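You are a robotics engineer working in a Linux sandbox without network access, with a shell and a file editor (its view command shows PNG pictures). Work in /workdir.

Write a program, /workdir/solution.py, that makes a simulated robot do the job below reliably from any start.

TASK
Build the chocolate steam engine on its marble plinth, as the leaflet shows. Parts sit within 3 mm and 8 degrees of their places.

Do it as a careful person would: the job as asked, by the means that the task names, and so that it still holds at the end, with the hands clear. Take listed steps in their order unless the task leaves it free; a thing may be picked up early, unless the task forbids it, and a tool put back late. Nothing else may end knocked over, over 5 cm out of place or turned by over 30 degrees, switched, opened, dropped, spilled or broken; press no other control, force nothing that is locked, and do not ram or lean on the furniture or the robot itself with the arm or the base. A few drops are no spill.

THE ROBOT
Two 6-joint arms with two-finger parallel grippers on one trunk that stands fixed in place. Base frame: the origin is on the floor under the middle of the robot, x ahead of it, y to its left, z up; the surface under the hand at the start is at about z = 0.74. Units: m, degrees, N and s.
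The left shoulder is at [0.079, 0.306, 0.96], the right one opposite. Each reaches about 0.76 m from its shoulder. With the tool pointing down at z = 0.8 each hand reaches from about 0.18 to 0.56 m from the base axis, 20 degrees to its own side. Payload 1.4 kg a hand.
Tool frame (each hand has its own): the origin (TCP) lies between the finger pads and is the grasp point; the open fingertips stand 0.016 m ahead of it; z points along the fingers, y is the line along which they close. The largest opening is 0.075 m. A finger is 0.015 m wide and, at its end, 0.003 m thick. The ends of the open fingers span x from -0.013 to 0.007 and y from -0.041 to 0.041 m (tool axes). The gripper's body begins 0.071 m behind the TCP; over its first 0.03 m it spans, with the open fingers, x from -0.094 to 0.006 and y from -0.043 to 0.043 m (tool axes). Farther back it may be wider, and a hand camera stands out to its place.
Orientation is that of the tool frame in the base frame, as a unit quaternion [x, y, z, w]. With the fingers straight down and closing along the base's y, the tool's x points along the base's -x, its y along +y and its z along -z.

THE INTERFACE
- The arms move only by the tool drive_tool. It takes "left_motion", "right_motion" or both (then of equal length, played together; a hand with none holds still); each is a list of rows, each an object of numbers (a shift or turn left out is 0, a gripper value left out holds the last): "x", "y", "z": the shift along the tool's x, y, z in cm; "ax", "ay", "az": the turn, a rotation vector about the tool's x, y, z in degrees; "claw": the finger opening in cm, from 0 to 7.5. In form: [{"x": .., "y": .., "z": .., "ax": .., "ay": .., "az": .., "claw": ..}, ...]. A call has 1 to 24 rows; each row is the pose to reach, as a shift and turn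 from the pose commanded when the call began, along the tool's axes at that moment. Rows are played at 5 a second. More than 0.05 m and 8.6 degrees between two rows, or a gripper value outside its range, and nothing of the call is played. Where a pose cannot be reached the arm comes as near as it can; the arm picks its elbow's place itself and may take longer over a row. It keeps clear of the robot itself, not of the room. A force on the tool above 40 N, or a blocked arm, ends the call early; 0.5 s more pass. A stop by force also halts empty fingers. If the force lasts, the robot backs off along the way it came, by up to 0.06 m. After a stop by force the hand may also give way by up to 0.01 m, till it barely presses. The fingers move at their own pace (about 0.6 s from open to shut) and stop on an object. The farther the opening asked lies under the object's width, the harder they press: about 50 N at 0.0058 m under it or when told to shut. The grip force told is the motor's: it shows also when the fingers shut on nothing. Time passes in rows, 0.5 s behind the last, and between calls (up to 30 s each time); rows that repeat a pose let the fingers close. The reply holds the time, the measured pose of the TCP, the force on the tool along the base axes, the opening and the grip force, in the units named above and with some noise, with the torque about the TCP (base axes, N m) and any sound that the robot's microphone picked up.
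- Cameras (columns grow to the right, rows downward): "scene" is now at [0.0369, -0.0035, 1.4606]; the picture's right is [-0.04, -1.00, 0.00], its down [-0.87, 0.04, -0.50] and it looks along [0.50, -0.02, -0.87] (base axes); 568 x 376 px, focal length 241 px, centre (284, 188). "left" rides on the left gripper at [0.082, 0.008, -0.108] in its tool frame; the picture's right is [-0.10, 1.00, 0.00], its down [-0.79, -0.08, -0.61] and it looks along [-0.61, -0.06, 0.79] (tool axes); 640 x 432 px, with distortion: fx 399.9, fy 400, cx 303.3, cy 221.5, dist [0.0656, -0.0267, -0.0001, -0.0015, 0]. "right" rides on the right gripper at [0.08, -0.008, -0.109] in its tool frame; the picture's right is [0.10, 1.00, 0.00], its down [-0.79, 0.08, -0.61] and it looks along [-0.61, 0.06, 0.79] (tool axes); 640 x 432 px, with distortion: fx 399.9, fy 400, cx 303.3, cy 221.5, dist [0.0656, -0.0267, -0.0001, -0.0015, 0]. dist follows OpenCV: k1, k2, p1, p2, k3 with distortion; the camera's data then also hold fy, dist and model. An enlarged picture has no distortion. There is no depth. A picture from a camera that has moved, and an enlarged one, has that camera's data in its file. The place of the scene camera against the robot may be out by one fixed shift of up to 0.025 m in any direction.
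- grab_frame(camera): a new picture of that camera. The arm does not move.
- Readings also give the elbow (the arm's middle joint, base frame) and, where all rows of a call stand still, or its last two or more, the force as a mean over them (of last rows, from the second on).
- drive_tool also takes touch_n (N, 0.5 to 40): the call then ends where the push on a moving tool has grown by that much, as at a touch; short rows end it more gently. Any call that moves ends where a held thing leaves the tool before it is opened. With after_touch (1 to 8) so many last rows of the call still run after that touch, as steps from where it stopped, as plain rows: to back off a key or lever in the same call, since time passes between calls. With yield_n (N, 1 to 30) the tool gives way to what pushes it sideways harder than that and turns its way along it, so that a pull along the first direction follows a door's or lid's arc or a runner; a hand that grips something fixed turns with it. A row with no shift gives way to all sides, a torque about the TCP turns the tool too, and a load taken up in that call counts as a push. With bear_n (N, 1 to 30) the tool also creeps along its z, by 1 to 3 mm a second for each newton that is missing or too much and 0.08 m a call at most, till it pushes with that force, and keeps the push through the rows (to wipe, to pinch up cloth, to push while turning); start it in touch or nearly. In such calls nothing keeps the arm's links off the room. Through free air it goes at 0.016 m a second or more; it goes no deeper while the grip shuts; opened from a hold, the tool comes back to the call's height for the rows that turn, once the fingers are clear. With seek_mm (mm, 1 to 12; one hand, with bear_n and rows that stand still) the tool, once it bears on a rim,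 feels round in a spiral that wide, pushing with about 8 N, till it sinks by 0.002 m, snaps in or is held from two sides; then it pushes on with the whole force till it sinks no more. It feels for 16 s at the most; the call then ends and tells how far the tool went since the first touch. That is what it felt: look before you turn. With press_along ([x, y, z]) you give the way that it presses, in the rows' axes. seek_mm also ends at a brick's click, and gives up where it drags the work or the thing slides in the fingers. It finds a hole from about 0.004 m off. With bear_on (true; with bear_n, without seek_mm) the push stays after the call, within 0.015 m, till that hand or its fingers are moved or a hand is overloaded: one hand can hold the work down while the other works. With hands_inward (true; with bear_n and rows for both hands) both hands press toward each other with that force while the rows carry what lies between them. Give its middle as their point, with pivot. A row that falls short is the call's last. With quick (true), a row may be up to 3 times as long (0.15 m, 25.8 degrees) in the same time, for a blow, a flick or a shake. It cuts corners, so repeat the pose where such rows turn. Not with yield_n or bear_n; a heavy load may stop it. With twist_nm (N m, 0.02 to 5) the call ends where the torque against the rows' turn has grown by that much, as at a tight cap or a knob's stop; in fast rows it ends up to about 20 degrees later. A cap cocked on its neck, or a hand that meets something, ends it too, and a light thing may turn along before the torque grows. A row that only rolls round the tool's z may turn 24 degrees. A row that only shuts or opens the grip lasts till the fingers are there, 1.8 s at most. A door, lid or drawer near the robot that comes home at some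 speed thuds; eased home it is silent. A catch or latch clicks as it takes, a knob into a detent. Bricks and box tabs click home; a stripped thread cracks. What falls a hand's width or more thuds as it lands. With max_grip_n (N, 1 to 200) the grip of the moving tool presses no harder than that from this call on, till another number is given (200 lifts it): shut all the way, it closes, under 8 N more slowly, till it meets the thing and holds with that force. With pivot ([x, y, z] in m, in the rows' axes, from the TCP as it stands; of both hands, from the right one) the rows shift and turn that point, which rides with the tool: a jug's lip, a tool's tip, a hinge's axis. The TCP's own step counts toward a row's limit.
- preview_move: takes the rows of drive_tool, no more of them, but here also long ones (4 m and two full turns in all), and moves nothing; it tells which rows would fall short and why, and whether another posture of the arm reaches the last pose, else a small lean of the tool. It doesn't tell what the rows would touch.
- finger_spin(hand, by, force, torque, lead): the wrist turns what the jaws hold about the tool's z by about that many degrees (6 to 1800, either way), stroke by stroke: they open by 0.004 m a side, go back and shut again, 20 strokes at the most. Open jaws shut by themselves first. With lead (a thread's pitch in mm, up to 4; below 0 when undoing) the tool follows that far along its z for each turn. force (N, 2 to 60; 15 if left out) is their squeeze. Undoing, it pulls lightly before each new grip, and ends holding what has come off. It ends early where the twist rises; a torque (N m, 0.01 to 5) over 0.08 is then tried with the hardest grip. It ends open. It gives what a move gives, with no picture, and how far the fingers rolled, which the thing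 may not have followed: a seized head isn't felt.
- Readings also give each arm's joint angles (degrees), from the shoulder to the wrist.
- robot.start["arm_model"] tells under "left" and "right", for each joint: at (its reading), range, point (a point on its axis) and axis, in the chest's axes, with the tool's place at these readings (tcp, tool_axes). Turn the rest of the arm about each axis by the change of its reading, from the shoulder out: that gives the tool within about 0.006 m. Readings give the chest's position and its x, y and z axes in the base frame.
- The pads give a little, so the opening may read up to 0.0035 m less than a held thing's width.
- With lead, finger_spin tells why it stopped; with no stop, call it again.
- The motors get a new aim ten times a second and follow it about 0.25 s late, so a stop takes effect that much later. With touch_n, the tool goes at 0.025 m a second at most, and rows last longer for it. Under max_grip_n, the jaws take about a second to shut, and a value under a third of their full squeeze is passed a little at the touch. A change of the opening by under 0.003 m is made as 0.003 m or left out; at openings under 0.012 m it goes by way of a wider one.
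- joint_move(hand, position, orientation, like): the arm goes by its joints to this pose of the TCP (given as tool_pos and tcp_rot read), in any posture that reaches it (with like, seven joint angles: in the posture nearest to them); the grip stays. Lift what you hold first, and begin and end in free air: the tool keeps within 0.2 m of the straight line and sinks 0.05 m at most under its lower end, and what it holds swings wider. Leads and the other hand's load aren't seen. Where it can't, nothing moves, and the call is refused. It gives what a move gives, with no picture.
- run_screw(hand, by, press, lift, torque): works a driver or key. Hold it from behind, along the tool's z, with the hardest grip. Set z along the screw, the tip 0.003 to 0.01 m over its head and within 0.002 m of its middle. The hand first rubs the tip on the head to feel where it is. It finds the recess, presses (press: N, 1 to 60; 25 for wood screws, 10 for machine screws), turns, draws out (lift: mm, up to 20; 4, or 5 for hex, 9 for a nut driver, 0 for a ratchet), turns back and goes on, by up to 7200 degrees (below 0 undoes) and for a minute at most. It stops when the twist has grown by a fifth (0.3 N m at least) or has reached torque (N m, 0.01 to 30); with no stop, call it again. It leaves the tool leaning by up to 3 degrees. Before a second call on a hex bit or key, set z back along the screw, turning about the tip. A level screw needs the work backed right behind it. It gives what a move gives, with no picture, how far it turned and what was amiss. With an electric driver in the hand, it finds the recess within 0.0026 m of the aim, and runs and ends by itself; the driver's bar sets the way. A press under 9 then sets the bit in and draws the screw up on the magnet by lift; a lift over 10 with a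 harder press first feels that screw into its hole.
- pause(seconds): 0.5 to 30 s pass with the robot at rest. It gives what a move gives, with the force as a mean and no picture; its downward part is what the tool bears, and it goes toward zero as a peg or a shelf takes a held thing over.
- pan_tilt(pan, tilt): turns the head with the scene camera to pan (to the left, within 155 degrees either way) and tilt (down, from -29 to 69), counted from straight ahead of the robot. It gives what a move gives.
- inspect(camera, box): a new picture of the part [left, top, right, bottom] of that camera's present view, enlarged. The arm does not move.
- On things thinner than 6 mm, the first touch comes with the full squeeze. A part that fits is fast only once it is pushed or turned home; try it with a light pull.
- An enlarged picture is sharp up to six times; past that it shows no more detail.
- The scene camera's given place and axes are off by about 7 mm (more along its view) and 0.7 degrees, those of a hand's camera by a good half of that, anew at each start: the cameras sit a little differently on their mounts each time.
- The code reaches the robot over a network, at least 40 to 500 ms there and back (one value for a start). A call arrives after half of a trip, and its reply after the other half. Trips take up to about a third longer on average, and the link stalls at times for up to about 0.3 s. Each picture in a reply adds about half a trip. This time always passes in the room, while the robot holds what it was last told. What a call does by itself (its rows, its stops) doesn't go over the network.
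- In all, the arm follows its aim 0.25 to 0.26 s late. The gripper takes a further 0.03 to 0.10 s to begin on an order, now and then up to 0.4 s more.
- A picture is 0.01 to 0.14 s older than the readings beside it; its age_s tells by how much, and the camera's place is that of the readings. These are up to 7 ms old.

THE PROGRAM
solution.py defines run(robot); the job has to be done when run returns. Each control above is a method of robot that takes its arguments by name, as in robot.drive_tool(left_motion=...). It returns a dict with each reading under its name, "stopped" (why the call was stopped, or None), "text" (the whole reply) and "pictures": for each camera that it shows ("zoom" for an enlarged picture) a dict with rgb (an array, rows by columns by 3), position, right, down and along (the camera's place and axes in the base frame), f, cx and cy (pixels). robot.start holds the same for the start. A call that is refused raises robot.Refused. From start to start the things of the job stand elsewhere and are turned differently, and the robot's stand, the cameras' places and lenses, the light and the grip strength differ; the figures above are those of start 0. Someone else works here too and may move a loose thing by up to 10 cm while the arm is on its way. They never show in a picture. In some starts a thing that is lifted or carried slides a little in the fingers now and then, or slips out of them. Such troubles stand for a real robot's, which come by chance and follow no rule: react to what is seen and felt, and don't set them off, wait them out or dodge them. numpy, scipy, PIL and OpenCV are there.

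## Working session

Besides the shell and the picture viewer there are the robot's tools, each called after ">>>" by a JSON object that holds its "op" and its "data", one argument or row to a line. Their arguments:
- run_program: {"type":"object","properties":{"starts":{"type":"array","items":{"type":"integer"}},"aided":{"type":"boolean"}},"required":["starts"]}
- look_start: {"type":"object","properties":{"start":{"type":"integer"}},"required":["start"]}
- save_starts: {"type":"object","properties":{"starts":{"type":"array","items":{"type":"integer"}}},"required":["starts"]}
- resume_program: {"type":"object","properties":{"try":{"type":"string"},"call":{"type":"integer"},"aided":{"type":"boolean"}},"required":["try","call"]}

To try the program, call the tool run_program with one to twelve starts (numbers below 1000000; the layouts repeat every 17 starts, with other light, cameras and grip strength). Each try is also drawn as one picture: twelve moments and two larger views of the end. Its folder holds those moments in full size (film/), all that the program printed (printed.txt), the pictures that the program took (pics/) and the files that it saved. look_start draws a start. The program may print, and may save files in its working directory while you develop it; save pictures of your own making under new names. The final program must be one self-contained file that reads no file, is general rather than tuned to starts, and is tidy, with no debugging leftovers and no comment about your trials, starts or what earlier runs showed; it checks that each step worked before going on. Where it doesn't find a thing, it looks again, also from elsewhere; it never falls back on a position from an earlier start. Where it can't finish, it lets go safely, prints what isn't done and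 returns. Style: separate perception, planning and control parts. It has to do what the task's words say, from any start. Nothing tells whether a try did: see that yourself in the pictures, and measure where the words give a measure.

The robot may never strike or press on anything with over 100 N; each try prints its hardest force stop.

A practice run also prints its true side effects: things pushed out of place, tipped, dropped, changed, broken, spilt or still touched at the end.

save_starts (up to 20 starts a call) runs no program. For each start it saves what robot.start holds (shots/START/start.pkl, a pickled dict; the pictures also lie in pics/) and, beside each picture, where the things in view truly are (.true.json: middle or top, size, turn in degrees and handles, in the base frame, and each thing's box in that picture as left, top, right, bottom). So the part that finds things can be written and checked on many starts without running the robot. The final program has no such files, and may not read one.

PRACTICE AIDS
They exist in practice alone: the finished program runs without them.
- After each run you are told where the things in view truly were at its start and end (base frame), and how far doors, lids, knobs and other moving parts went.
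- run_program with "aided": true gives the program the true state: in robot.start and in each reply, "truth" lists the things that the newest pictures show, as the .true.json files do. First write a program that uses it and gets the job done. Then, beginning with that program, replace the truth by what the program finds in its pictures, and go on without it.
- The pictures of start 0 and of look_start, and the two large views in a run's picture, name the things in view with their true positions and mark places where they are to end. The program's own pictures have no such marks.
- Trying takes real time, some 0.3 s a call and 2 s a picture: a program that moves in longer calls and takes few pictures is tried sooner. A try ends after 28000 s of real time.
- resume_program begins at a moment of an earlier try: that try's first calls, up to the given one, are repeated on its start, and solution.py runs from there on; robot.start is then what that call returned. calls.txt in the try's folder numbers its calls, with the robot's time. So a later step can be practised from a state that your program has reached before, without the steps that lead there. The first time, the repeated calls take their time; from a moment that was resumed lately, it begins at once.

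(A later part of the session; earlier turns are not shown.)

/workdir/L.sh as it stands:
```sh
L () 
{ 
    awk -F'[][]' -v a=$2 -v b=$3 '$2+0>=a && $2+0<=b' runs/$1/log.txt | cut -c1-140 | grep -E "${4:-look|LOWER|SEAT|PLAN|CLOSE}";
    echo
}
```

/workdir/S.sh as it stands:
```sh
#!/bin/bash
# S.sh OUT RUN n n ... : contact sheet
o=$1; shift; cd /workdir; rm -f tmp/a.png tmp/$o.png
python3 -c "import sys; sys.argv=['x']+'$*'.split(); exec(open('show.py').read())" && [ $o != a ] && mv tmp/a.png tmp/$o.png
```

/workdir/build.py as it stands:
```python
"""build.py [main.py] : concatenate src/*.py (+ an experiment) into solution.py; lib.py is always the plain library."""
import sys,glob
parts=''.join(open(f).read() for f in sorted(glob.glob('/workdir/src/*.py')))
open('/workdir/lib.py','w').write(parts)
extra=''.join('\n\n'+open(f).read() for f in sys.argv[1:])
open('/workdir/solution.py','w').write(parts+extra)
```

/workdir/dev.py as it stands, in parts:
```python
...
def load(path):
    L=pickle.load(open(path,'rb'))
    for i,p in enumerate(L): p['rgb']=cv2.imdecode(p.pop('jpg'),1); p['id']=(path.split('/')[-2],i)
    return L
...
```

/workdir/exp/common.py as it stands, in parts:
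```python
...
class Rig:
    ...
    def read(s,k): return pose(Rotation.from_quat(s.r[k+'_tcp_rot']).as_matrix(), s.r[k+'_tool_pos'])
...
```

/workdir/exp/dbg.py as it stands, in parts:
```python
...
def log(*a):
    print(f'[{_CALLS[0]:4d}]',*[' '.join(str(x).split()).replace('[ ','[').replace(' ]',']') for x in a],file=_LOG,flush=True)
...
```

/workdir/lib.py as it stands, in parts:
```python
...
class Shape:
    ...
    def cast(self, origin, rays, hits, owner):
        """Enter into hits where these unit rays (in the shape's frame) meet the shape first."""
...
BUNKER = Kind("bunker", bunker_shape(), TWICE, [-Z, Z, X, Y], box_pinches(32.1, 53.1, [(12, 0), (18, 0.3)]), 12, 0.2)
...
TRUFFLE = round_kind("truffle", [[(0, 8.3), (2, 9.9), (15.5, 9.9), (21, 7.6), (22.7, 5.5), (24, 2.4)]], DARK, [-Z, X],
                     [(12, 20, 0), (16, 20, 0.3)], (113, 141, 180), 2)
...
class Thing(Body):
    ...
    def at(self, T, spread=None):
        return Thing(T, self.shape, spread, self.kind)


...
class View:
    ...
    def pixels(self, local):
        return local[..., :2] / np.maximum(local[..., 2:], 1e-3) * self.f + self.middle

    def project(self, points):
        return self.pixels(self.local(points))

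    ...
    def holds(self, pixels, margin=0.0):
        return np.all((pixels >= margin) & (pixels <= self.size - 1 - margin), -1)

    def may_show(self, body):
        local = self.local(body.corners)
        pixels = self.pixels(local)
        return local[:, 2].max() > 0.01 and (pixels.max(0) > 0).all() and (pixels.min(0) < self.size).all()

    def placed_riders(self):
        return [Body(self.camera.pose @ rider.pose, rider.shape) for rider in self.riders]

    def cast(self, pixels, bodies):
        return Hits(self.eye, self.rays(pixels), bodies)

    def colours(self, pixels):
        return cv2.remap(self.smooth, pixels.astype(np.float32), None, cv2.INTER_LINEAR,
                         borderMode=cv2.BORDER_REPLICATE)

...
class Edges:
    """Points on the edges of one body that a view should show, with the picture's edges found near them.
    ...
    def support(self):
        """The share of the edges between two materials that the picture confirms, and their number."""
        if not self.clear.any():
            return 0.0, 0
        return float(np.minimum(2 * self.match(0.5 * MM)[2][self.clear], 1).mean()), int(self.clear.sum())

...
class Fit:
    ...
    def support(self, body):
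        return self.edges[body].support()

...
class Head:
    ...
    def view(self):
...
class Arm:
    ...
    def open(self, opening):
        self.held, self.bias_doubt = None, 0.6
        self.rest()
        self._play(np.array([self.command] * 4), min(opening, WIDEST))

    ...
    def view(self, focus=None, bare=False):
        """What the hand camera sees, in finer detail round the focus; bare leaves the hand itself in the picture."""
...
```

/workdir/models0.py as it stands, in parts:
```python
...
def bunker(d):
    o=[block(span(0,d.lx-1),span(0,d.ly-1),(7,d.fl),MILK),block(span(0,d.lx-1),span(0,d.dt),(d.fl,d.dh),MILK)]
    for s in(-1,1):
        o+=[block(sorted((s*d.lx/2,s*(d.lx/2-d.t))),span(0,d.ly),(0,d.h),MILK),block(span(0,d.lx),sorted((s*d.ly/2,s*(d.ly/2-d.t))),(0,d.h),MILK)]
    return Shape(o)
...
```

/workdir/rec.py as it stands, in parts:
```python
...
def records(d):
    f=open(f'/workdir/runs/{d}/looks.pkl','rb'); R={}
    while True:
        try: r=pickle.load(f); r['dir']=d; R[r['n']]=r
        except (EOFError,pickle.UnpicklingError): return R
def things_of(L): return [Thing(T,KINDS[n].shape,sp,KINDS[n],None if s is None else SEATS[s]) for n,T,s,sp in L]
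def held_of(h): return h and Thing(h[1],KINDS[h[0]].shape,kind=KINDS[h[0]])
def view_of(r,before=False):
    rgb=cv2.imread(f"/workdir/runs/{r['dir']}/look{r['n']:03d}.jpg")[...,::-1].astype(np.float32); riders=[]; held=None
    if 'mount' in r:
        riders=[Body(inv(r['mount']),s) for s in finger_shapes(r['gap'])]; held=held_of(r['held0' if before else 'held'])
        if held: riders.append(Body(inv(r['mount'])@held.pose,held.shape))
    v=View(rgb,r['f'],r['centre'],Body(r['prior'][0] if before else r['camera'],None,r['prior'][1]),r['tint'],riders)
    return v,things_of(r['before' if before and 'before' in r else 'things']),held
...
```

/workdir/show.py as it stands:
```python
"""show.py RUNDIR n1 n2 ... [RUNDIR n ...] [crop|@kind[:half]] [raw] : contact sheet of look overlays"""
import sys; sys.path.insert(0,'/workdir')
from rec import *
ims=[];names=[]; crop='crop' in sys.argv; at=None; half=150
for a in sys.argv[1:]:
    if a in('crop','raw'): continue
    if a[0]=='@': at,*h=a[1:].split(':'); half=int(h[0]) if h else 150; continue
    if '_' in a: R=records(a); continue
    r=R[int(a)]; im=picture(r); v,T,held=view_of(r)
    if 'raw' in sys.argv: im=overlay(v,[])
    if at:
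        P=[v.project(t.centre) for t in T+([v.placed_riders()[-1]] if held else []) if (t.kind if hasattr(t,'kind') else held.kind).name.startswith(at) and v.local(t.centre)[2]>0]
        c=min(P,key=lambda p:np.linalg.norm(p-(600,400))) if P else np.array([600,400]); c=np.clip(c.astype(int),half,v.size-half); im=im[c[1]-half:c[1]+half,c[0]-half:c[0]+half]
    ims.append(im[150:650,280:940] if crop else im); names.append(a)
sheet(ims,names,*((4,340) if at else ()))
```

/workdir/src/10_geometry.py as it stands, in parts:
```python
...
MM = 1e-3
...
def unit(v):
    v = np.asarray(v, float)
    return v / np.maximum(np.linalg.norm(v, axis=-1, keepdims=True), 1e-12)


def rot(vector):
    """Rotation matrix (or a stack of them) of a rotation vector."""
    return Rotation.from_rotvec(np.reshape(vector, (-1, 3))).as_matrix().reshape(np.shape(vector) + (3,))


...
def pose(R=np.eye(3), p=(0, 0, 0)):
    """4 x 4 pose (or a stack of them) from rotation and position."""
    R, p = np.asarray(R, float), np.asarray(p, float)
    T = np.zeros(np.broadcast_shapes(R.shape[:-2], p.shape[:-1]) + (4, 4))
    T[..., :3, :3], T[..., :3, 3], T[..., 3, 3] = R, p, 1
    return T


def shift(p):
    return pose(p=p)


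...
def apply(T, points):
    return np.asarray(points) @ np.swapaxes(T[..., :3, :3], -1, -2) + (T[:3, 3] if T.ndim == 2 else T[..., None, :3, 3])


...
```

```bash
cd /workdir && . ./L.sh; L 029_start19 520 690 "look|ident|SEATED" | cut -c1-90; L 029_start19 900 1300 "look|ident|SEATED|LOWERED|PLAN|verdict|INSPECT" | cut -c1-120 | tail -50
```

```text
[ 520] look92 d=0.1mm 0.0deg sup 0.00 NO FIT held 0.98/228 [-0.3 0.1 0.1 0.6 0.4 0.3]
[ 524] look93 d=0.1mm 0.0deg sup 0.00 NO FIT held 0.97/230 [0. 0. 0. -0. -0.2 -0.]
[ 528] look94 d=0.0mm 0.0deg sup 0.00 NO FIT held 0.95/230 [0. -0. -0. -0. -0.1 0.]
[ 535] look95 d=0.0mm 0.0deg sup 0.00 NO FIT 
[ 540] look96 d=3.9mm 0.6deg sup 0.80  
[ 544] look97 d=3.7mm 0.6deg sup 0.88  
[ 548] look98 d=0.1mm 0.0deg sup 0.71  
[ 548] identified bunker [0.4 3.1 -0.9] 179.6 views 4
[ 552] look99 d=1.4mm 0.1deg sup 0.73  
[ 557] look100 d=0.5mm 0.1deg sup 0.00 NO FIT 
[ 562] look101 d=2.3mm 0.2deg sup 0.92  
[ 562] identified bunker [-0.4 -0.9 3.4] 3.1 views 3
[ 566] look102 d=1.4mm 0.2deg sup 0.97  
[ 570] look103 d=0.3mm 0.1deg sup 0.96  
[ 574] look104 d=0.2mm 0.1deg sup 0.98  
[ 581] look105 d=0.0mm 0.0deg sup 0.00 NO FIT held 1.00/411 [-0.2 0.1 0.2 1. 0.1 0.3]
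[ 586] look106 d=2.5mm 0.6deg sup 0.93  held 0.70/423 [-0. -0.1 -0.2 0.1 -0.2 -0.]
[ 590] look107 d=0.7mm 0.2deg sup 0.91  held 0.69/426 [-0. -0. -0. -0.3 0.1 -0.]
[ 594] look108 d=1.2mm 0.3deg sup 0.87  held 0.69/424 [0. 0. 0. 0.2 -0. 0.]
[ 601] look109 d=1.2mm 0.2deg sup 0.90  
[ 601] identified bunker [74.5 853.3 42.2] 69.8 views 1
[ 606] look110 d=1.5mm 0.2deg sup 0.93  
[ 618] look112 d=3.3mm 0.5deg sup 0.89  
[ 618] identified bunker [1.1 0.1 -3.7] 90.3 views 1
[ 622] look113 d=1.0mm 0.2deg sup 0.81  
[ 626] look114 d=1.3mm 0.4deg sup 0.81  
[ 630] look115 d=0.6mm 0.1deg sup 0.90  
[ 637] look116 d=0.7mm 0.4deg sup 0.77  held 1.00/172 [-0.9 -0.1 0.6 0.1 -0.2 -0.1]
[ 642] look117 d=2.5mm 0.2deg sup 0.82 boil:0.31/80 held 0.97/169 [-0.2 0. 0.1 0.2 0.5 0.3
[ 648] look118 d=1.1mm 0.1deg sup 0.84  held 0.96/162 [0.7 0.1 0.6 -0.1 -3.5 -0.1]
[ 652] look119 d=1.3mm 0.1deg sup 0.83  held 0.96/163 [-0. 0. -0. 0.2 -0.1 0.1]
[ 670] look120 d=1.6mm 0.2deg sup 0.82 foot:0.48/113 held 0.97/84 [-0.1 -0. 0.1 -0.1 2.2 -
[ 676] look121 d=0.5mm 0.3deg sup 0.79 foot:0.53/130 held 0.96/78 [-0.1 0. -0. -0.1 0.4 -0
[ 680] look122 d=0.4mm 0.1deg sup 0.81  held 0.95/84 [0.2 -0.3 -0.2 -0.2 0.1 -0.2]
[ 686] look123 d=2.0mm 0.2deg sup 0.88 foot:0.52/85 
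[ 686] SEATED True bunker [0.2 -0.9 0.] 0.3

[1117] look199 d=0.2mm 0.0deg sup 0.75  
[1127] look200 d=0.1mm 0.0deg sup 0.00 NO FIT held 0.90/94 [-0.1 -0.4 1.3 -0.7 0.9 -0.]
[1127] PLAN truffle in hand -> l cost 1.4/0 w19 seat12 (487,174,853) 2v yaw-135 0s
[1132] look201 d=3.3mm 0.3deg sup 0.84 boil:0.50/142 held 0.93/97 [0.4 -0. 0.4 -0.2 0.3 -0.]
[1137] look202 d=0.5mm 0.2deg sup 0.87  held 0.95/97 [0. 0. 0. 0. 0. 0.]
[1144] look203 d=1.4mm 0.1deg sup 0.87  held 0.89/97 [0. 0.1 -0. 0.5 -0.1 -0.]
[1149] look204 d=0.0mm 0.0deg sup 0.87  held 0.91/97 [-0. -0.1 0. -0.3 -0. 0.]
[1154] look205 d=0.4mm 0.1deg sup 0.87  held 0.87/53 [0. -0.1 -0.1 0.3 0.2 -0.]
[1154] LOWERED True [-0.4 0.8 -0.7] 0.2
[1160] look206 d=0.6mm 0.3deg sup 0.87  
[1160] verdict truffle 0.8557568798457689 (0.8, 81) [0.3 0.6 0.] 0
[1164] look207 d=1.4mm 0.5deg sup 0.83 boar:0.52/113 
[1164] verdict truffle 0.799143639011155 (0.79, 77) [-2.1 1.4 0.] 0
[1164] SEATED True truffle [-2.1 1.4 0.] 0.3
[1164] PLAN roof (641,515,747) 2^ yaw85 -> l cost 3.3/1 w48 seat13 (461,132,880) 30v yaw-176 from (624,516,766) 31v yaw1
[1168] look208 d=1.0mm 0.2deg sup 0.96  
[1168] identified roof [-0.4 3.8 2.3] 1.6 views 1
[1172] look209 d=0.7mm 0.1deg sup 0.97  
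[1178] look210 d=0.7mm 0.1deg sup 0.96  
[1187] look211 d=0.3mm 0.1deg sup 0.97  held 0.93/231 [-0. -0.3 0.4 -0.7 -0.8 0.4]
[1187] PLAN roof in hand -> l cost 1.4/0 w48 seat13 (462,133,881) 29v yaw-176 0s
[1192] look212 d=2.3mm 0.3deg sup 0.91  held 0.94/231 [-0.1 0.3 0.1 1.8 -0.2 -0.4]
[1199] look213 d=0.5mm 0.1deg sup 0.89  held 0.94/232 [-0.1 -0.1 -0. -1.1 0.5 -0.]
[1203] look214 d=1.0mm 0.1deg sup 0.88  held 0.99/229 [0.5 0. 0. 0. 0.4 -0.]
[1203] LOWERED True [-0.7 0.2 0.4] 0.6
[1209] look215 d=1.2mm 0.1deg sup 0.91  
[1209] SEATED True roof [-0.3 -0.6 0.3] 0.5
[1209] INSPECT
[1213] look216 d=1.1mm 0.3deg sup 0.94  
[1213] verdict lamp 0.0 (0.0, 0) False False
[1213] verdict truffle 0.721689575361731 (0.77, 45) [-0.4 0.7 -0.] 0
[1213] verdict truffle 0.0 (0.66, 24) False False
[1218] look217 d=2.4mm 0.2deg sup 0.91  
[1218] verdict lamp 0.0 (0.0, 0) False False
[1218] verdict truffle 0.0 (0.71, 24) False False
[1218] verdict truffle 0.0 (0.0, 0) False False
[1223] look218 d=2.3mm 0.4deg sup 0.91 truf:0.46/43 truf:0.53/36 
[1223] verdict lamp 0.0 (1.0, 3) False False
[1223] verdict sand dome 0.88 (0.94, 44) [0.9 -0.1 -0.1] 0
[1223] verdict truffle 0.4532918003122991 (0.71, 44) [-2.6 -1.9 0.3] 0
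[1223] verdict truffle 0.74 (0.86, 37) [-3.2 -1.2 0.3] 0
[1226] look219 d=0.2mm 0.0deg sup 0.91  
[1226] verdict lamp 0.0 (1.0, 4) False False
[1230] look220 d=1.3mm 0.2deg sup 0.76 boar:0.20/302 
[1230] SEATED True lamp [0.5 0.1 0.] 0.1
[1233] look221 d=0.2mm 0.0deg sup 0.79 boar:0.26/304 
[1233] verdict truffle 0.0 (0.0, 0) False False
[1238] look222 d=1.3mm 0.4deg sup 0.94  
[1238] SEATED True truffle [-0.8 0.5 -0.] 0.2
```

```bash
cd /workdir && ./S.sh b 029_start19 @bunker:130 raw 92 96 97 98 101 105 109 112 113 115 116 123
```

```text
(no output)
```

View /workdir/tmp/b.png

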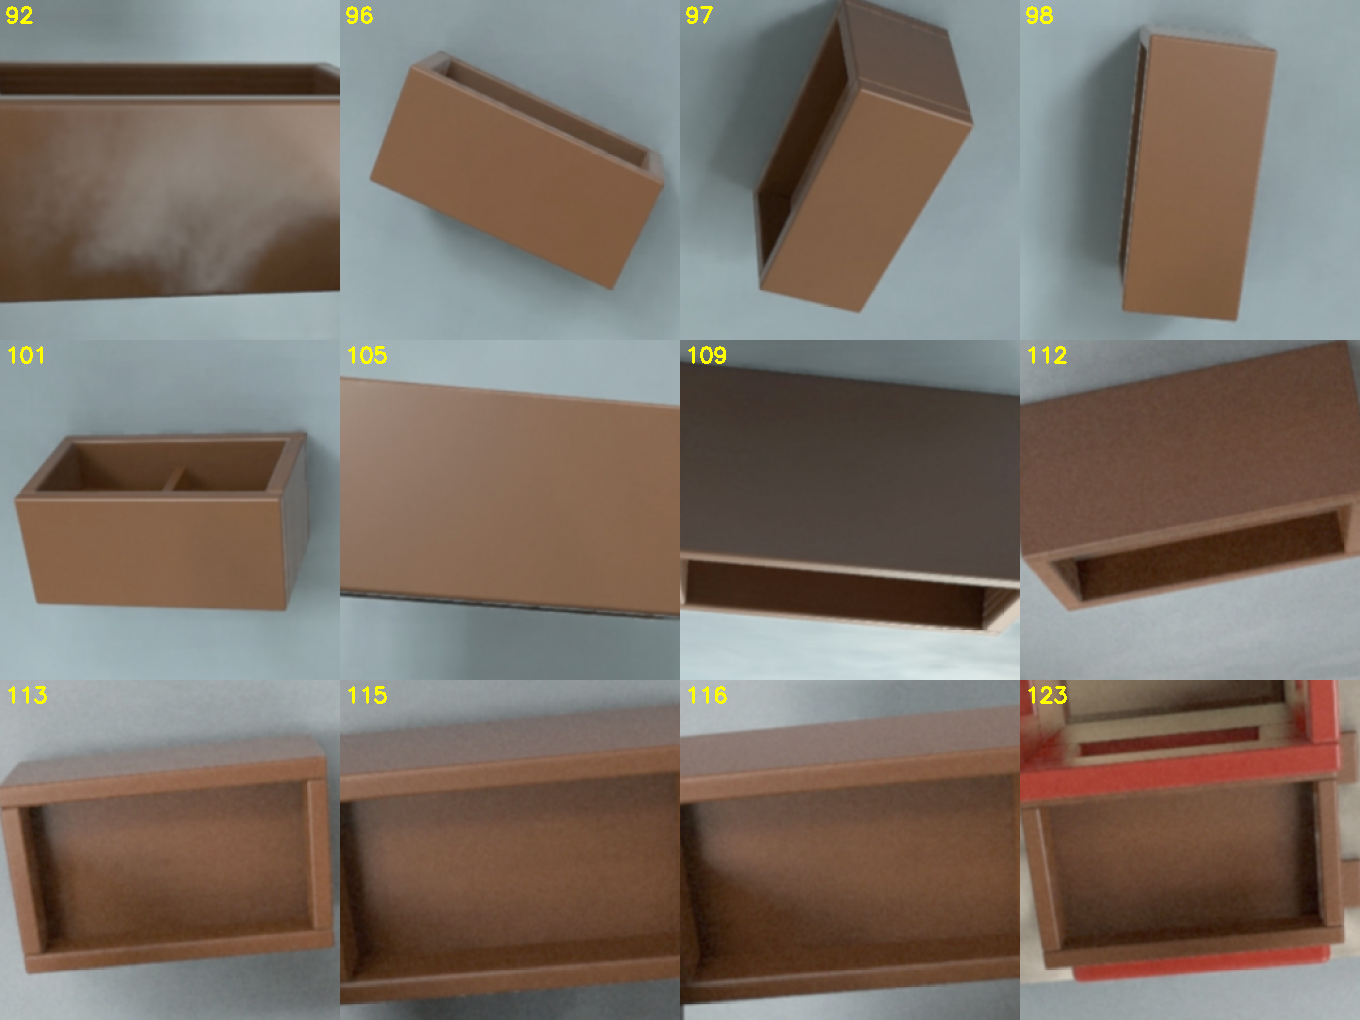

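```bash
cd /workdir && cat src/50_pictures.py src/52_fitting.py; ls runs | tr '\n' ' ' | cut -c1-2500; df -h /workdir | tail -1
```

```text
# ======================================================================================
# Perception: pictures and their colours
# ======================================================================================

# For each material from TABLE to GREY: mean, standard deviation and correlations of its colour
# features (log red/green, log blue/green, log brightness), counted from those of the lit table top
COLOURS = np.array([
    [(0.002, -0.002, -0.14), (0.014, 0.014, 0.17), (-0.12, -0.17, 0.29)],
    [(0.124, -0.121, 0.13), (0.017, 0.018, 0.21), (-0.43, -0.43, 0.44)],
    [(0.341, -0.193, -1.25), (0.104, 0.065, 0.31), (-0.80, -0.65, 0.60)],
    [(0.511, -0.390, -0.97), (0.070, 0.088, 0.23), (-0.91, -0.39, 0.41)],
    [(1.026, -0.199, -0.90), (0.211, 0.081, 0.25), (-0.78, -0.32, 0.21)],
    [(0.162, -0.273, 0.13), (0.030, 0.029, 0.19), (-0.77, -0.51, 0.60)],
    [(0.337, -0.831, -0.62), (0.053, 0.113, 0.19), (-0.84, 0.19, -0.07)],
    [(0.283, -1.141, -0.32), (0.019, 0.228, 0.15), (-0.62, -0.23, -0.10)],
    [(0.087, -0.077, -0.91), (0.037, 0.037, 0.37), (-0.73, -0.35, 0.29)]])
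WHITE_OVER_TABLE = np.array([0.128, -0.126, 0.33])
WHITENING = [np.linalg.inv(np.linalg.cholesky(np.outer(sd, sd) * [[1, a, b], [a, 1, c], [b, c, 1]])).astype(np.float32)
             for _, sd, (a, b, c) in COLOURS]


def colour_features(rgb):
    return np.log(np.maximum(rgb, 0) + 4) @ np.float32([[1, 0, 1 / 3], [-1, -1, 1 / 3], [0, 1, 1 / 3]])


def table_tint(rgb):
    """The hue that a camera gives the table top, the bluest large surface in its picture."""
    features = colour_features(cv2.blur(rgb, (5, 5))[::5, ::5]).reshape(-1, 3)
    hues = features[(features[:, 2] > np.log(80)) & (features[:, 2] < np.log(235)), :2]
    blueness = hues[:, 1] - hues[:, 0]
    tint = np.median(hues[blueness >= np.percentile(blueness, 70)], 0)
    for _ in range(3):
        apart = np.linalg.norm(hues - tint, axis=1)
        tint = np.median(hues[apart <= max(0.04, apart.min())], 0)
    return tint


def table_brightness(rgb, tint):
    """How bright the lit table top comes out at this picture's exposure."""
    features = colour_features(cv2.blur(rgb, (5, 5))[::5, ::5]).reshape(-1, 3)
    features = np.vstack([features, features - WHITE_OVER_TABLE])
    usable = (np.linalg.norm(features[:, :2] - tint, axis=1) < 0.04) & (features[:, 2] > np.log(50))
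    return np.percentile(features[usable, 2], 70) if usable.sum() > 50 else np.log(150)


def stitch(whole, details, scale):
    """The whole picture at a larger scale, with enlarged parts of it laid in at the same exposure."""
    rgb = cv2.resize(whole["rgb"].astype(np.float32), None, fx=scale, fy=scale, interpolation=cv2.INTER_CUBIC)
    f, centre = whole["f"] * scale, np.array([whole["cx"], whole["cy"]]) * scale
    for detail in details:
        k = f / detail["f"]
        warp = np.column_stack([k * np.eye(2), centre - k * np.array([detail["cx"], detail["cy"]]) + (k - 1) / 2])
        unclipped = 255 * (detail["rgb"].max(-1) < 253).astype(np.uint8)
        part, inside = [cv2.warpAffine(image, warp, rgb.shape[1::-1]) for image in (detail["rgb"], unclipped)]
        inside = inside == 255
        if inside.any():
            rgb[inside] = part[inside] * (rgb[inside].mean() / part[inside].mean())
    return rgb, f, centre


class View:
    """A picture without distortion, taken by a camera body; riders are bodies given in the camera's frame."""

    def __init__(self, rgb, f, centre, camera, tint, riders=()):
        self.smooth = cv2.GaussianBlur(rgb, (0, 0), 0.7)
        self.f, self.middle, self.size = f, centre - 0.5, np.array(rgb.shape[1::-1])
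        self.camera, self.riders = camera, list(riders)
        self.table_colour = np.float32([*tint, table_brightness(rgb, tint)])
        self.charts = {}

    @property
    def eye(self):
        return self.camera.pose[:3, 3]

    def local(self, points):
        return apply(inv(self.camera.pose), points)

    def pixels(self, local):
        return local[..., :2] / np.maximum(local[..., 2:], 1e-3) * self.f + self.middle

    def project(self, points):
        return self.pixels(self.local(points))

    def rays(self, pixels):
        local = np.concatenate([(pixels - self.middle) / self.f, np.ones_like(pixels[..., :1])], -1)
        return unit(local) @ self.camera.pose[:3, :3].T

    def at_height(self, pixels, z):
        rays = self.rays(pixels)
        return self.eye + rays * (z - self.eye[2]) / np.minimum(rays[..., 2:], -0.05)

    def holds(self, pixels, margin=0.0):
        return np.all((pixels >= margin) & (pixels <= self.size - 1 - margin), -1)

    def may_show(self, body):
        local = self.local(body.corners)
        pixels = self.pixels(local)
        return local[:, 2].max() > 0.01 and (pixels.max(0) > 0).all() and (pixels.min(0) < self.size).all()

    def placed_riders(self):
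        return [Body(self.camera.pose @ rider.pose, rider.shape) for rider in self.riders]

    def cast(self, pixels, bodies):
        return Hits(self.eye, self.rays(pixels), bodies)

    def colours(self, pixels):
        return cv2.remap(self.smooth, pixels.astype(np.float32), None, cv2.INTER_LINEAR,
                         borderMode=cv2.BORDER_REPLICATE)

    def likeness(self, rgb):
        """How well each material explains these colours, from 0 to 1 for the best one."""
        features = colour_features(rgb) - self.table_colour
        odds = np.zeros(rgb.shape[:-1] + (UNKNOWN + 1,), np.float32)
        for material, whiten in enumerate(WHITENING):
            apart = (features - np.float32(COLOURS[material, 0])) @ whiten.T
            odds[..., material] = np.sqrt(np.linalg.det(whiten)) * (1 + np.sum(apart ** 2, -1) / 4) ** -1.75
        return odds / odds.max(-1, keepdims=True)

    def chart(self, stride):
        """The likeness of the materials on a coarser grid."""
        if stride not in self.charts:
            cells = self.size // stride
            whole_cells = self.smooth[:cells[1] * stride, :cells[0] * stride]
            self.charts[stride] = self.likeness(cv2.resize(whole_cells, tuple(cells), interpolation=cv2.INTER_AREA))
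        return self.charts[stride]

    def covered(self, bodies, stride):
        """Which cells of that grid lie within the outline of the bodies."""
        mask = np.zeros(self.size[::-1] // stride, np.uint8)
        for body in bodies:
            to_camera = inv(self.camera.pose) @ body.pose
            for piece in body.shape.pieces:
                local = apply(to_camera, piece.corners)
                if local[:, 2].max() > 0.01:
                    cells = np.clip((self.pixels(local) + 0.5) / stride - 0.5, -2e4, 2e4)
                    cv2.fillConvexPoly(mask, cv2.convexHull(np.round(cells).astype(np.int32)), 1)
        return mask > 0


class Template:
    """The materials that some bodies should show on a view's coarse grid."""

    def __init__(self, view, bodies, stride, margin=0):
        cells = np.vstack([view.project(body.corners) for body in bodies]) / stride
        limits = -margin, view.size // stride + margin
        self.low = np.clip(np.floor(cells.min(0)), limits[0], limits[1] - 1).astype(int)
        self.high = np.clip(np.ceil(cells.max(0)), self.low + 1, limits[1]).astype(int)
        grid = np.stack(np.meshgrid(*[np.arange(a, b) for a, b in zip(self.low, self.high)]), -1)
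        hits = view.cast((grid.reshape(-1, 2) + 0.5) * stride - 0.5, bodies)
        self.material = hits.material.reshape(grid.shape[:2])
        self.areas = np.bincount(hits.material, minlength=UNKNOWN + 1)[:UNKNOWN]
        self.stride = stride

    def slide(self, gain, window):
        """The best sum of gain over the template, shifted by up to window cells, and that shift in pixels."""
        low, high = self.low - window, self.high + window
        patch = np.zeros((high[1] - low[1], high[0] - low[0], gain.shape[2]), np.float32)
        (x0, y0), (x1, y1) = np.clip([low, high], 0, gain.shape[1::-1])
        patch[y0 - low[1]:y1 - low[1], x0 - low[0]:x1 - low[0]] = gain[y0:y1, x0:x1]
        offsets = np.arange(-window, window + 1)
        score = -1e-3 * np.hypot(offsets, offsets[:, None])
        for material in np.flatnonzero(self.areas):
            score += cv2.matchTemplate(np.ascontiguousarray(patch[..., material]),
                                       (self.material == material).astype(np.float32), cv2.TM_CCORR)
        row, column = np.unravel_index(score.argmax(), score.shape)
        return score[row, column], np.array([offsets[column], offsets[row]]) * self.stride


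def gain_chart(view, stride, hiding):
    """What each cell says for (1) or against (-1) each material; cells behind these bodies say nothing."""
    return (2 * view.chart(stride) - 1) * ~view.covered(hiding + view.placed_riders(), stride)[..., None]


def surprise_chart(view, stride, bodies):
    """Like the gain, but cells behind these bodies speak for a material as far as they don't show what they should."""
    like, template = view.chart(stride), Template(view, bodies, stride)
    expected = np.full(like.shape[:2], UNKNOWN)
    expected[template.low[1]:template.high[1], template.low[0]:template.high[0]] = template.material
    surprise = np.maximum(2 * like - 1, 0) * (1 - np.take_along_axis(like, expected[..., None], -1))
    gain = np.where(expected[..., None] == UNKNOWN, 2 * like - 1, surprise)
    return gain * ~view.covered(view.placed_riders(), stride)[..., None]


def stride_for(view, body):
    """A grid on which the body is some twenty cells across."""
    across = 2 * body.shape.radius * view.f / np.linalg.norm(body.centre - view.eye)
    return int(2 ** np.clip(np.round(np.log2(across / 30)), 1, 3))


# ======================================================================================
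# Perception: fitting poses to the edges in a picture
# ======================================================================================

SIZE_DOUBT, FEW_EDGES = 0.2 * MM, 25


class Edges:
    """Points on the edges of one body that a view should show, with the picture's edges found near them.

    swell holds the shares by which the body looks larger than its model along its three axes.
    """

    def __init__(self, view, body, bodies, reach, swell=0.0, most=300):
        self.view, self.body, self.swell = view, body, swell
        self._sample(bodies + view.placed_riders(), most)
        if len(self.points):
            self._search(int(min(reach * np.median(self.per_metre), 40)) + 3)

    def _sample(self, bodies, most):
        view, shape = self.view, self.body.shape
        to_camera = inv(view.camera.pose) @ self.body.pose
        eye = inv(to_camera)[:3, 3]
        facing = np.einsum("ekj,ej->ek", shape.edge_normals, eye - shape.edge_ends[:, 0]) > 0
        ends = apply(to_camera, shape.edge_ends)
        ends = ends[((facing[:, 0] != facing[:, 1]) | (facing[:, 0] & shape.edge_sharp)) & (ends[..., 2].min(1) > 0.02)]
        run = np.diff(view.pixels(ends), axis=1)[:, 0]
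        length = np.linalg.norm(run, axis=1)
        total = np.cumsum(length)
        marks = np.arange(1.5, length.sum(), 3.0)
        which = np.searchsorted(total, marks)
        share = np.stack([total[which] - marks, length[which] - total[which] + marks], 1) / ends[which, :, 2]
        local = np.einsum("ek,ekj->ej", share / share.sum(1, keepdims=True), ends[which])
        keep = np.flatnonzero(view.holds(view.pixels(local), 6))
        keep = keep[::len(keep) // (3 * most) + 1]
        depth = np.linalg.norm(local, axis=1)
        keep = keep[view.cast(view.pixels(local[keep]), bodies).nearness * (depth[keep] - 0.3 * MM) < 1]
        pixels, normals = view.pixels(local[keep]), unit(run[which[keep]]) @ np.array([[0, 1], [-1, 0]])
        beside = np.maximum(1.5, 0.4 * MM * view.f / local[keep, 2:])
        one, other = [view.cast(pixels + s * beside * normals, bodies) for s in BOTH]
        own = bodies.index(self.body)
        covered = [(h.owner != own) & (h.nearness * (depth[keep] - 3 * MM) > 1) for h in (one, other)]
        differs = (one.material != other.material) | (np.sum(one.normal * other.normal, 1) < 0.76)
        good = differs & ((one.owner == own) | (other.owner == own)) & ~covered[0] & ~covered[1]
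        keep = keep[good]
        self.points, self.pixels, self.normals = apply(inv(to_camera), local[keep]), pixels[good], normals[good]
        self.materials = np.stack([one.material[good], other.material[good]], 1)
        self.clear = self.materials[:, 0] != self.materials[:, 1]
        self.per_metre = view.f / local[keep, 2]

    def _search(self, reach):
        across = np.arange(-reach - 3, reach + 4)
        line = self.pixels[:, None] + across[:, None] * self.normals[:, None]
        tangent = self.normals[:, None, ::-1] * (1, -1)
        profile = sum(self.view.colours(line + s * tangent) for s in (-1.2, 0, 1.2)) / 3
        slope = np.linalg.norm(profile[:, 2:] - profile[:, :-2], axis=-1)
        before, here, after = slope[:, 1:-3], slope[:, 2:-2], slope[:, 3:-1]
        peak = (here > before) & (here >= after) & (here > 3) & self.view.holds(line[:, 3:-3], 4)
        self.offsets = across[3:-3] + 0.5 * (before - after) / np.minimum(before - 2 * here + after, -1e-6) * peak
        self.strength = peak * here ** 2 / (here ** 2 + 10 ** 2) * self._plausible(profile)

    def _plausible(self, profile):
        """How well the colours on both sides of each place on the profiles suit the materials expected there."""
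        like = np.take_along_axis(self.view.likeness(profile), self.materials[:, None], -1)
        before, after = like[:, :-6], like[:, 6:]
        change = np.maximum(before[..., 0] - after[..., 0], after[..., 1] - before[..., 1])
        crease = 0.4 * np.minimum(before[..., 0], after[..., 0])
        return 0.1 + 0.9 * np.where(self.clear[:, None], np.clip(2 * change, 0, 1), crease)

    def match(self, width):
        """Camera-frame points, their distance in pixels to the best edge within about width (m), and its weight."""
        points = self.points + self.swell * (self.points - self.body.shape.centre)
        local = apply(inv(self.view.camera.pose) @ self.body.pose, points)
        miss = np.sum((self.view.pixels(local) - self.pixels) * self.normals, 1)[:, None] - self.offsets
        weight = self.strength * np.exp(-0.5 * (miss / np.maximum(width * self.per_metre, 1.2)[:, None]) ** 2)
        best = weight.argmax(1)[:, None]
        return local, np.take_along_axis(miss, best, 1)[:, 0], np.take_along_axis(weight, best, 1)[:, 0]

    def linearise(self, width):
        """Weighted residuals, and their derivatives by a step of the camera, one of the body, and its swell."""
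        local, miss, weight = self.match(width)
        pull = np.column_stack([self.normals, -np.sum(self.normals * local[:, :2], 1) / local[:, 2]])
        pull *= self.per_metre[:, None]
        on_body = pull @ self.view.camera.pose[:3, :3].T @ self.body.pose[:3, :3]
        columns = np.column_stack([miss, -pull, -np.cross(local, pull), on_body, np.cross(self.points, on_body),
                                   on_body * (self.points - self.body.shape.centre)])
        weight = weight / (1 + (width * self.per_metre) ** 2)
        if width > 1.5 * MM:
            weight = weight * np.where(self.clear, 1, 0.3)
        return np.split(columns * np.sqrt(weight)[:, None], [1, 7, 13], 1)

    def support(self):
        """The share of the edges between two materials that the picture confirms, and their number."""
        if not self.clear.any():
            return 0.0, 0
        return float(np.minimum(2 * self.match(0.5 * MM)[2][self.clear], 1).mean()), int(self.clear.sum())

    def crease_support(self):
        """How many more of the edges within one material the picture confirms than not, as a share of all edges."""
        if not len(self.points):
            return 0.0
        return float(np.sum(np.minimum(8 * self.match(0.5 * MM)[2][~self.clear], 2) - 1) / len(self.points))


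def spin_lock(shape):
    """Information that keeps a fit from turning a round shape about its own axis."""
    axis = np.r_[0, 0, 0, shape.spin_axis] if shape and shape.spin_axis is not None else np.zeros(6)
    return np.outer(axis, axis) / (0.2 * DEG) ** 2


class Fit:
    """Moves the free bodies or camera, against their priors, till the measured bodies' edges lie on the view's.

    The priors are the poses and spreads that the free bodies have; guesses may give other poses to begin from.
    """

    def __init__(self, view, bodies, measured, free, guesses=(), reaches=(6 * MM, 2.5 * MM, 1.2 * MM)):
        self.priors = {b: (b.pose, np.linalg.inv(b.spread) + spin_lock(b.shape)) for b in free}
        self.slots = {b: slice(6 * i, 6 * i + 6) for i, b in enumerate(free)}
        self.swells = np.zeros((len(measured), 3))
        self.firmness = np.ravel([(body.shape.high - body.shape.centre) / SIZE_DOUBT for body in measured]) ** 2
        for body, guess in guesses:
            body.pose = guess
        for reach in reaches:
            self.edges = {b: Edges(view, b, bodies, reach, swell) for b, swell in zip(measured, self.swells)}
            for width in np.geomspace(reach / 2, reach / 4, 4):
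                self._step(width)
        self.results = {body: body.pose for body in free}

    def _step(self, width):
        poses = 6 * len(self.slots)
        H = np.diag(np.r_[np.zeros(poses), self.firmness])
        g = np.r_[np.zeros(poses), self.firmness * self.swells.ravel()]
        for body, (mean, information) in self.priors.items():
            H[self.slots[body], self.slots[body]] = information
            g[self.slots[body]] = information @ pose_step(inv(mean) @ body.pose)
        for k, edges in enumerate(self.edges.values()):
            if len(edges.points):
                miss, *blocks = edges.linearise(width)
                J = np.zeros((len(miss), len(g)))
                swell = slice(poses + 3 * k, poses + 3 * k + 3)
                slots = self.slots.get(edges.view.camera), self.slots.get(edges.body), swell
                for slot, columns in zip(slots, blocks):
                    if slot:
                        J[:, slot] = columns
                H, g = H + J.T @ J, g + J.T @ miss[:, 0]
        self.covariance = np.linalg.inv(H)
        steps = -self.covariance @ g
        for body, slot in self.slots.items():
            body.pose = body.pose @ step_pose(steps[slot])
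        self.swells += steps[poses:].reshape(-1, 3)
        for edges, swell in zip(self.edges.values(), self.swells):
            edges.swell = swell

    def strain(self):
        """How far the poses and sizes have had to leave their priors, as a sum of squared standard deviations."""
        steps = [(pose_step(inv(mean) @ body.pose), information) for body, (mean, information) in self.priors.items()]
        return sum(step @ information @ step for step, information in steps) + self.firmness @ self.swells.ravel() ** 2

    def spread(self, body):
        return self.covariance[self.slots[body], self.slots[body]]

    def support(self, body):
        return self.edges[body].support()

    def overall_support(self, bodies):
        """The share of these bodies' edges that the picture confirms, and their number."""
        shares, counts = np.transpose([(0, 0)] + [self.support(body) for body in bodies if body in self.edges])
        return shares @ counts / (counts.sum() + 10), counts.sum()

    def undo(self, bodies):
        for body in bodies:
            body.pose = self.priors[body][0]

    def redo(self):
        for body, T in self.results.items():
            body.pose = T


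def colour_shift(view, bodies, distance, window):
    """The shift across the line of sight, up to window at that distance, that best lays the bodies on their colours."""
    per_metre = view.f / distance
    stride = int(2 ** np.clip(np.round(np.log2(1.2 * MM * per_metre)), 1, 3))
    cells = int(window * per_metre / stride) + 1
    pixels = Template(view, bodies, stride, cells).slide(gain_chart(view, stride, []), cells)[1]
    return shift(view.camera.pose[:3, :2] @ pixels / per_metre)
002_start1 003_start0 004_start0 006_start0 006_start5 007_start10 007_start11 007_start13 007_start15 008_start13 008_start2 008_start6 009_start0 009_start2 010_start4 011_start1 011_start10 011_start14 011_start15 011_start16 011_start2 011_start7 011_start8 012_start10 012_start2 013_start10 013_start2 014_start1 014_start14 014_start2 015_start14 015_start2 016_start0 016_start11 016_start12 016_start13 016_start3 016_start5 016_start6 016_start9 017_start17 017_start20 017_start22 017_start23 017_start26 017_start28 017_start29 017_start30 018_start28 018_start9 019_start12 019_start26 019_start28 019_start9 020_start16 020_start2 020_start4 020_start7 021_start1 021_start10 021_start15 021_start16 021_start2 021_start4 021_start7 021_start8 022_start10 023_start10 024_start10 024_start14 024_start2 024_start37 024_start39 024_start4 024_start7 024_start8 025_start37 026_start37 027_start37 028_start18 028_start21 028_start40 028_start43 028_start45 028_start46 028_start54 028_start56 029_start19 029_start24 029_start25 029_start34 029_start47 029_start49 029_start50 029_start73 
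/dev/vda        252G   11G   71G  13% /
```

```bash
cd /workdir && python3 build.py && cat > tmp/t.py <<'EOF'
from rec import *
import glob,os
def contrast(view,bunker,others):
    grid = np.stack(np.broadcast_arrays(np.linspace(-11, 11, 12)[:, None], np.linspace(-7, 7, 29), 19.4), -1) * MM
    points = apply(bunker.pose, grid); pixels=view.project(points)
    hits=view.cast(pixels.reshape(-1,2),[t for t in others if view.may_show(t)]+view.placed_riders()+[bunker])
    seen=(hits.nearness.reshape(grid.shape[:2])*(np.linalg.norm(points-view.eye,axis=-1)-1*MM)<1)&view.holds(pixels,3)
    rows=seen.all(1)
    rows=rows&np.roll(rows,1)&np.roll(rows,-1) if not rows.all() else rows
    if rows.sum()<2: return None
    p=np.log(view.colours(pixels[rows])+8).mean(0)
    c=np.abs(p[4:-4]-(p[:-8]+p[8:])/2).max(1)
    return rows.sum(),c.max(),np.linalg.norm(pixels[0,0]-pixels[0,-1])/14,np.degrees(np.arccos(unit(view.eye-bunker.centre)@bunker.pose[:3,2]))
FLIP=shift(12*MM*Z)@pose(rot(np.pi*Y))@shift(-12*MM*Z)
out=[]
for d in sorted(glob.glob('/workdir/runs/02[489]_*')):
    d=os.path.basename(d); R=records(d)
    for n,r in R.items():
        if 'mount' not in r: continue
        T=things_of(r['things']); h=held_of(r['held'])
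        if any(t.kind is TRUFFLE and t.seat for t in T): break
        B=[t for t in T if t.kind is BUNKER]
        if B:
            loc=apply(inv(r['camera']),B[0].centre)
            if loc[2]<0.05 or loc[2]>0.33 or abs(loc[0]/loc[2])>.7 or abs(loc[1]/loc[2])>.5: continue
        elif not(h and h.kind is BUNKER): continue
        v,T,h=view_of(r)
        if B: b=[t for t in T if t.kind is BUNKER][0]; T.remove(b)
        else: b=h.at(v.placed_riders()[-1].pose); v.riders=v.riders[:-1]
        sup=Edges(v,b,[t for t in T if v.may_show(t)]+[b],2*MM)
        if not len(sup.points): continue
        s=sup.support()
        for flip in (0,1):
            c=contrast(v,b.at(b.pose@FLIP) if flip else b,T)
            if c: out.append((d,n,'seat' if b.seat else 'loose' if B else 'held',flip,*s,*c))
pickle.dump(out,open('tmp/div.pkl','wb'))
print(len(out))
EOF
time python3 -c "exec(open('tmp/t.py').read())"
cat > tmp/u.py <<'EOF'
import pickle,numpy as np
out=pickle.load(open('tmp/div.pkl','rb'))
good=[o for o in out if o[4]>.6 and o[5]>25]
inv=[o for o in good if (o[0]=='029_start19' and o[1]>=112) or o[3]]
up=[o for o in good if o not in inv]
print(len(up),len(inv))
print('up',np.percentile([o[7] for o in up],[0,1,2,5,10,25,50,90]).round(3))
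for o in sorted(up,key=lambda o:o[7])[:25]: print(o[:4],*[round(float(x),3) for x in o[4:]])
print('inv')
for o in sorted(inv,key=lambda o:-o[7]): print(o[:4],*[round(float(x),3) for x in o[4:]])
EOF
python3 tmp/u.py
```

```text
477
390 16
up [0.253 0.334 0.356 0.406 0.444 0.6   0.782 1.305]
('028_start43', 129, 'seat', 0) 0.962 93.0 2.0 0.253 4.297 4.057
('028_start43', 77, 'seat', 0) 1.0 52.0 2.0 0.319 4.158 35.084
('029_start25', 84, 'seat', 0) 1.0 49.0 2.0 0.323 3.827 35.803
('028_start46', 101, 'held', 0) 0.988 174.0 12.0 0.332 4.778 34.733
('029_start25', 83, 'seat', 0) 1.0 50.0 2.0 0.334 3.829 35.829
('024_start37', 135, 'seat', 0) 1.0 29.0 4.0 0.34 5.293 38.801
('028_start46', 97, 'loose', 0) 0.853 193.0 12.0 0.349 4.412 31.535
('028_start46', 100, 'held', 0) 0.976 189.0 12.0 0.353 4.778 34.741
('028_start43', 119, 'seat', 0) 0.997 32.0 2.0 0.357 3.281 33.318
('028_start46', 88, 'held', 0) 0.977 167.0 12.0 0.373 4.644 37.24
('028_start46', 74, 'held', 0) 0.945 163.0 12.0 0.384 4.673 36.825
('029_start25', 73, 'held', 0) 0.961 170.0 12.0 0.388 4.619 36.47
('028_start46', 73, 'held', 0) 0.975 202.0 12.0 0.396 4.915 34.052
('029_start25', 72, 'held', 0) 0.954 164.0 12.0 0.397 4.621 36.439
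('028_start46', 86, 'held', 0) 0.966 176.0 12.0 0.4 4.647 37.199
('028_start46', 83, 'held', 0) 0.971 171.0 12.0 0.4 4.657 37.062
('028_start46', 102, 'held', 0) 1.0 173.0 12.0 0.402 4.777 34.753
('028_start54', 127, 'seat', 0) 0.987 67.0 7.0 0.403 4.273 21.196
('028_start46', 99, 'held', 0) 0.956 212.0 12.0 0.403 4.658 37.141
('028_start46', 98, 'loose', 0) 0.828 219.0 12.0 0.405 4.659 36.976
('029_start25', 69, 'loose', 0) 0.992 217.0 12.0 0.408 4.686 35.473
('028_start46', 80, 'held', 0) 0.96 165.0 12.0 0.41 4.666 36.912
('028_start45', 71, 'held', 0) 0.996 146.0 12.0 0.412 4.484 34.408
('028_start45', 73, 'held', 0) 0.997 144.0 12.0 0.412 4.476 34.555
('024_start7', 72, 'held', 0) 0.94 146.0 12.0 0.413 5.32 35.905
inv
('029_start19', 122, 'held', 0) 0.946 85.0 8.0 0.057 5.452 18.932
('029_start19', 121, 'held', 0) 0.931 78.0 12.0 0.054 5.446 18.778
('029_start19', 118, 'held', 0) 0.971 166.0 12.0 0.047 5.463 16.408
('029_start19', 119, 'held', 0) 0.953 167.0 12.0 0.044 5.464 16.323
('029_start19', 117, 'held', 0) 0.961 169.0 12.0 0.041 5.448 19.949
('029_start19', 84, 'loose', 1) 0.74 220.0 6.0 0.041 4.464 66.997
('029_start19', 123, 'loose', 0) 0.82 75.0 12.0 0.04 4.274 12.872
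('029_start19', 120, 'held', 0) 0.935 86.0 12.0 0.037 5.449 18.381
('029_start19', 76, 'loose', 1) 0.824 195.0 12.0 0.034 5.753 26.377
('029_start19', 74, 'loose', 1) 0.819 152.0 8.0 0.034 3.668 42.275
('029_start19', 85, 'loose', 1) 0.686 116.0 7.0 0.033 4.504 63.97
('029_start19', 114, 'loose', 0) 0.902 179.0 12.0 0.032 4.793 15.824
('029_start19', 75, 'loose', 1) 0.853 181.0 9.0 0.032 5.548 34.645
('029_start19', 116, 'held', 0) 0.998 171.0 12.0 0.031 5.456 19.457
('029_start19', 115, 'loose', 0) 0.934 203.0 12.0 0.027 5.505 19.309
('029_start19', 113, 'loose', 0) 0.835 161.0 12.0 0.025 4.375 14.438
real	0m37.716s
user	0m36.425s
sys	0m1.307s
```

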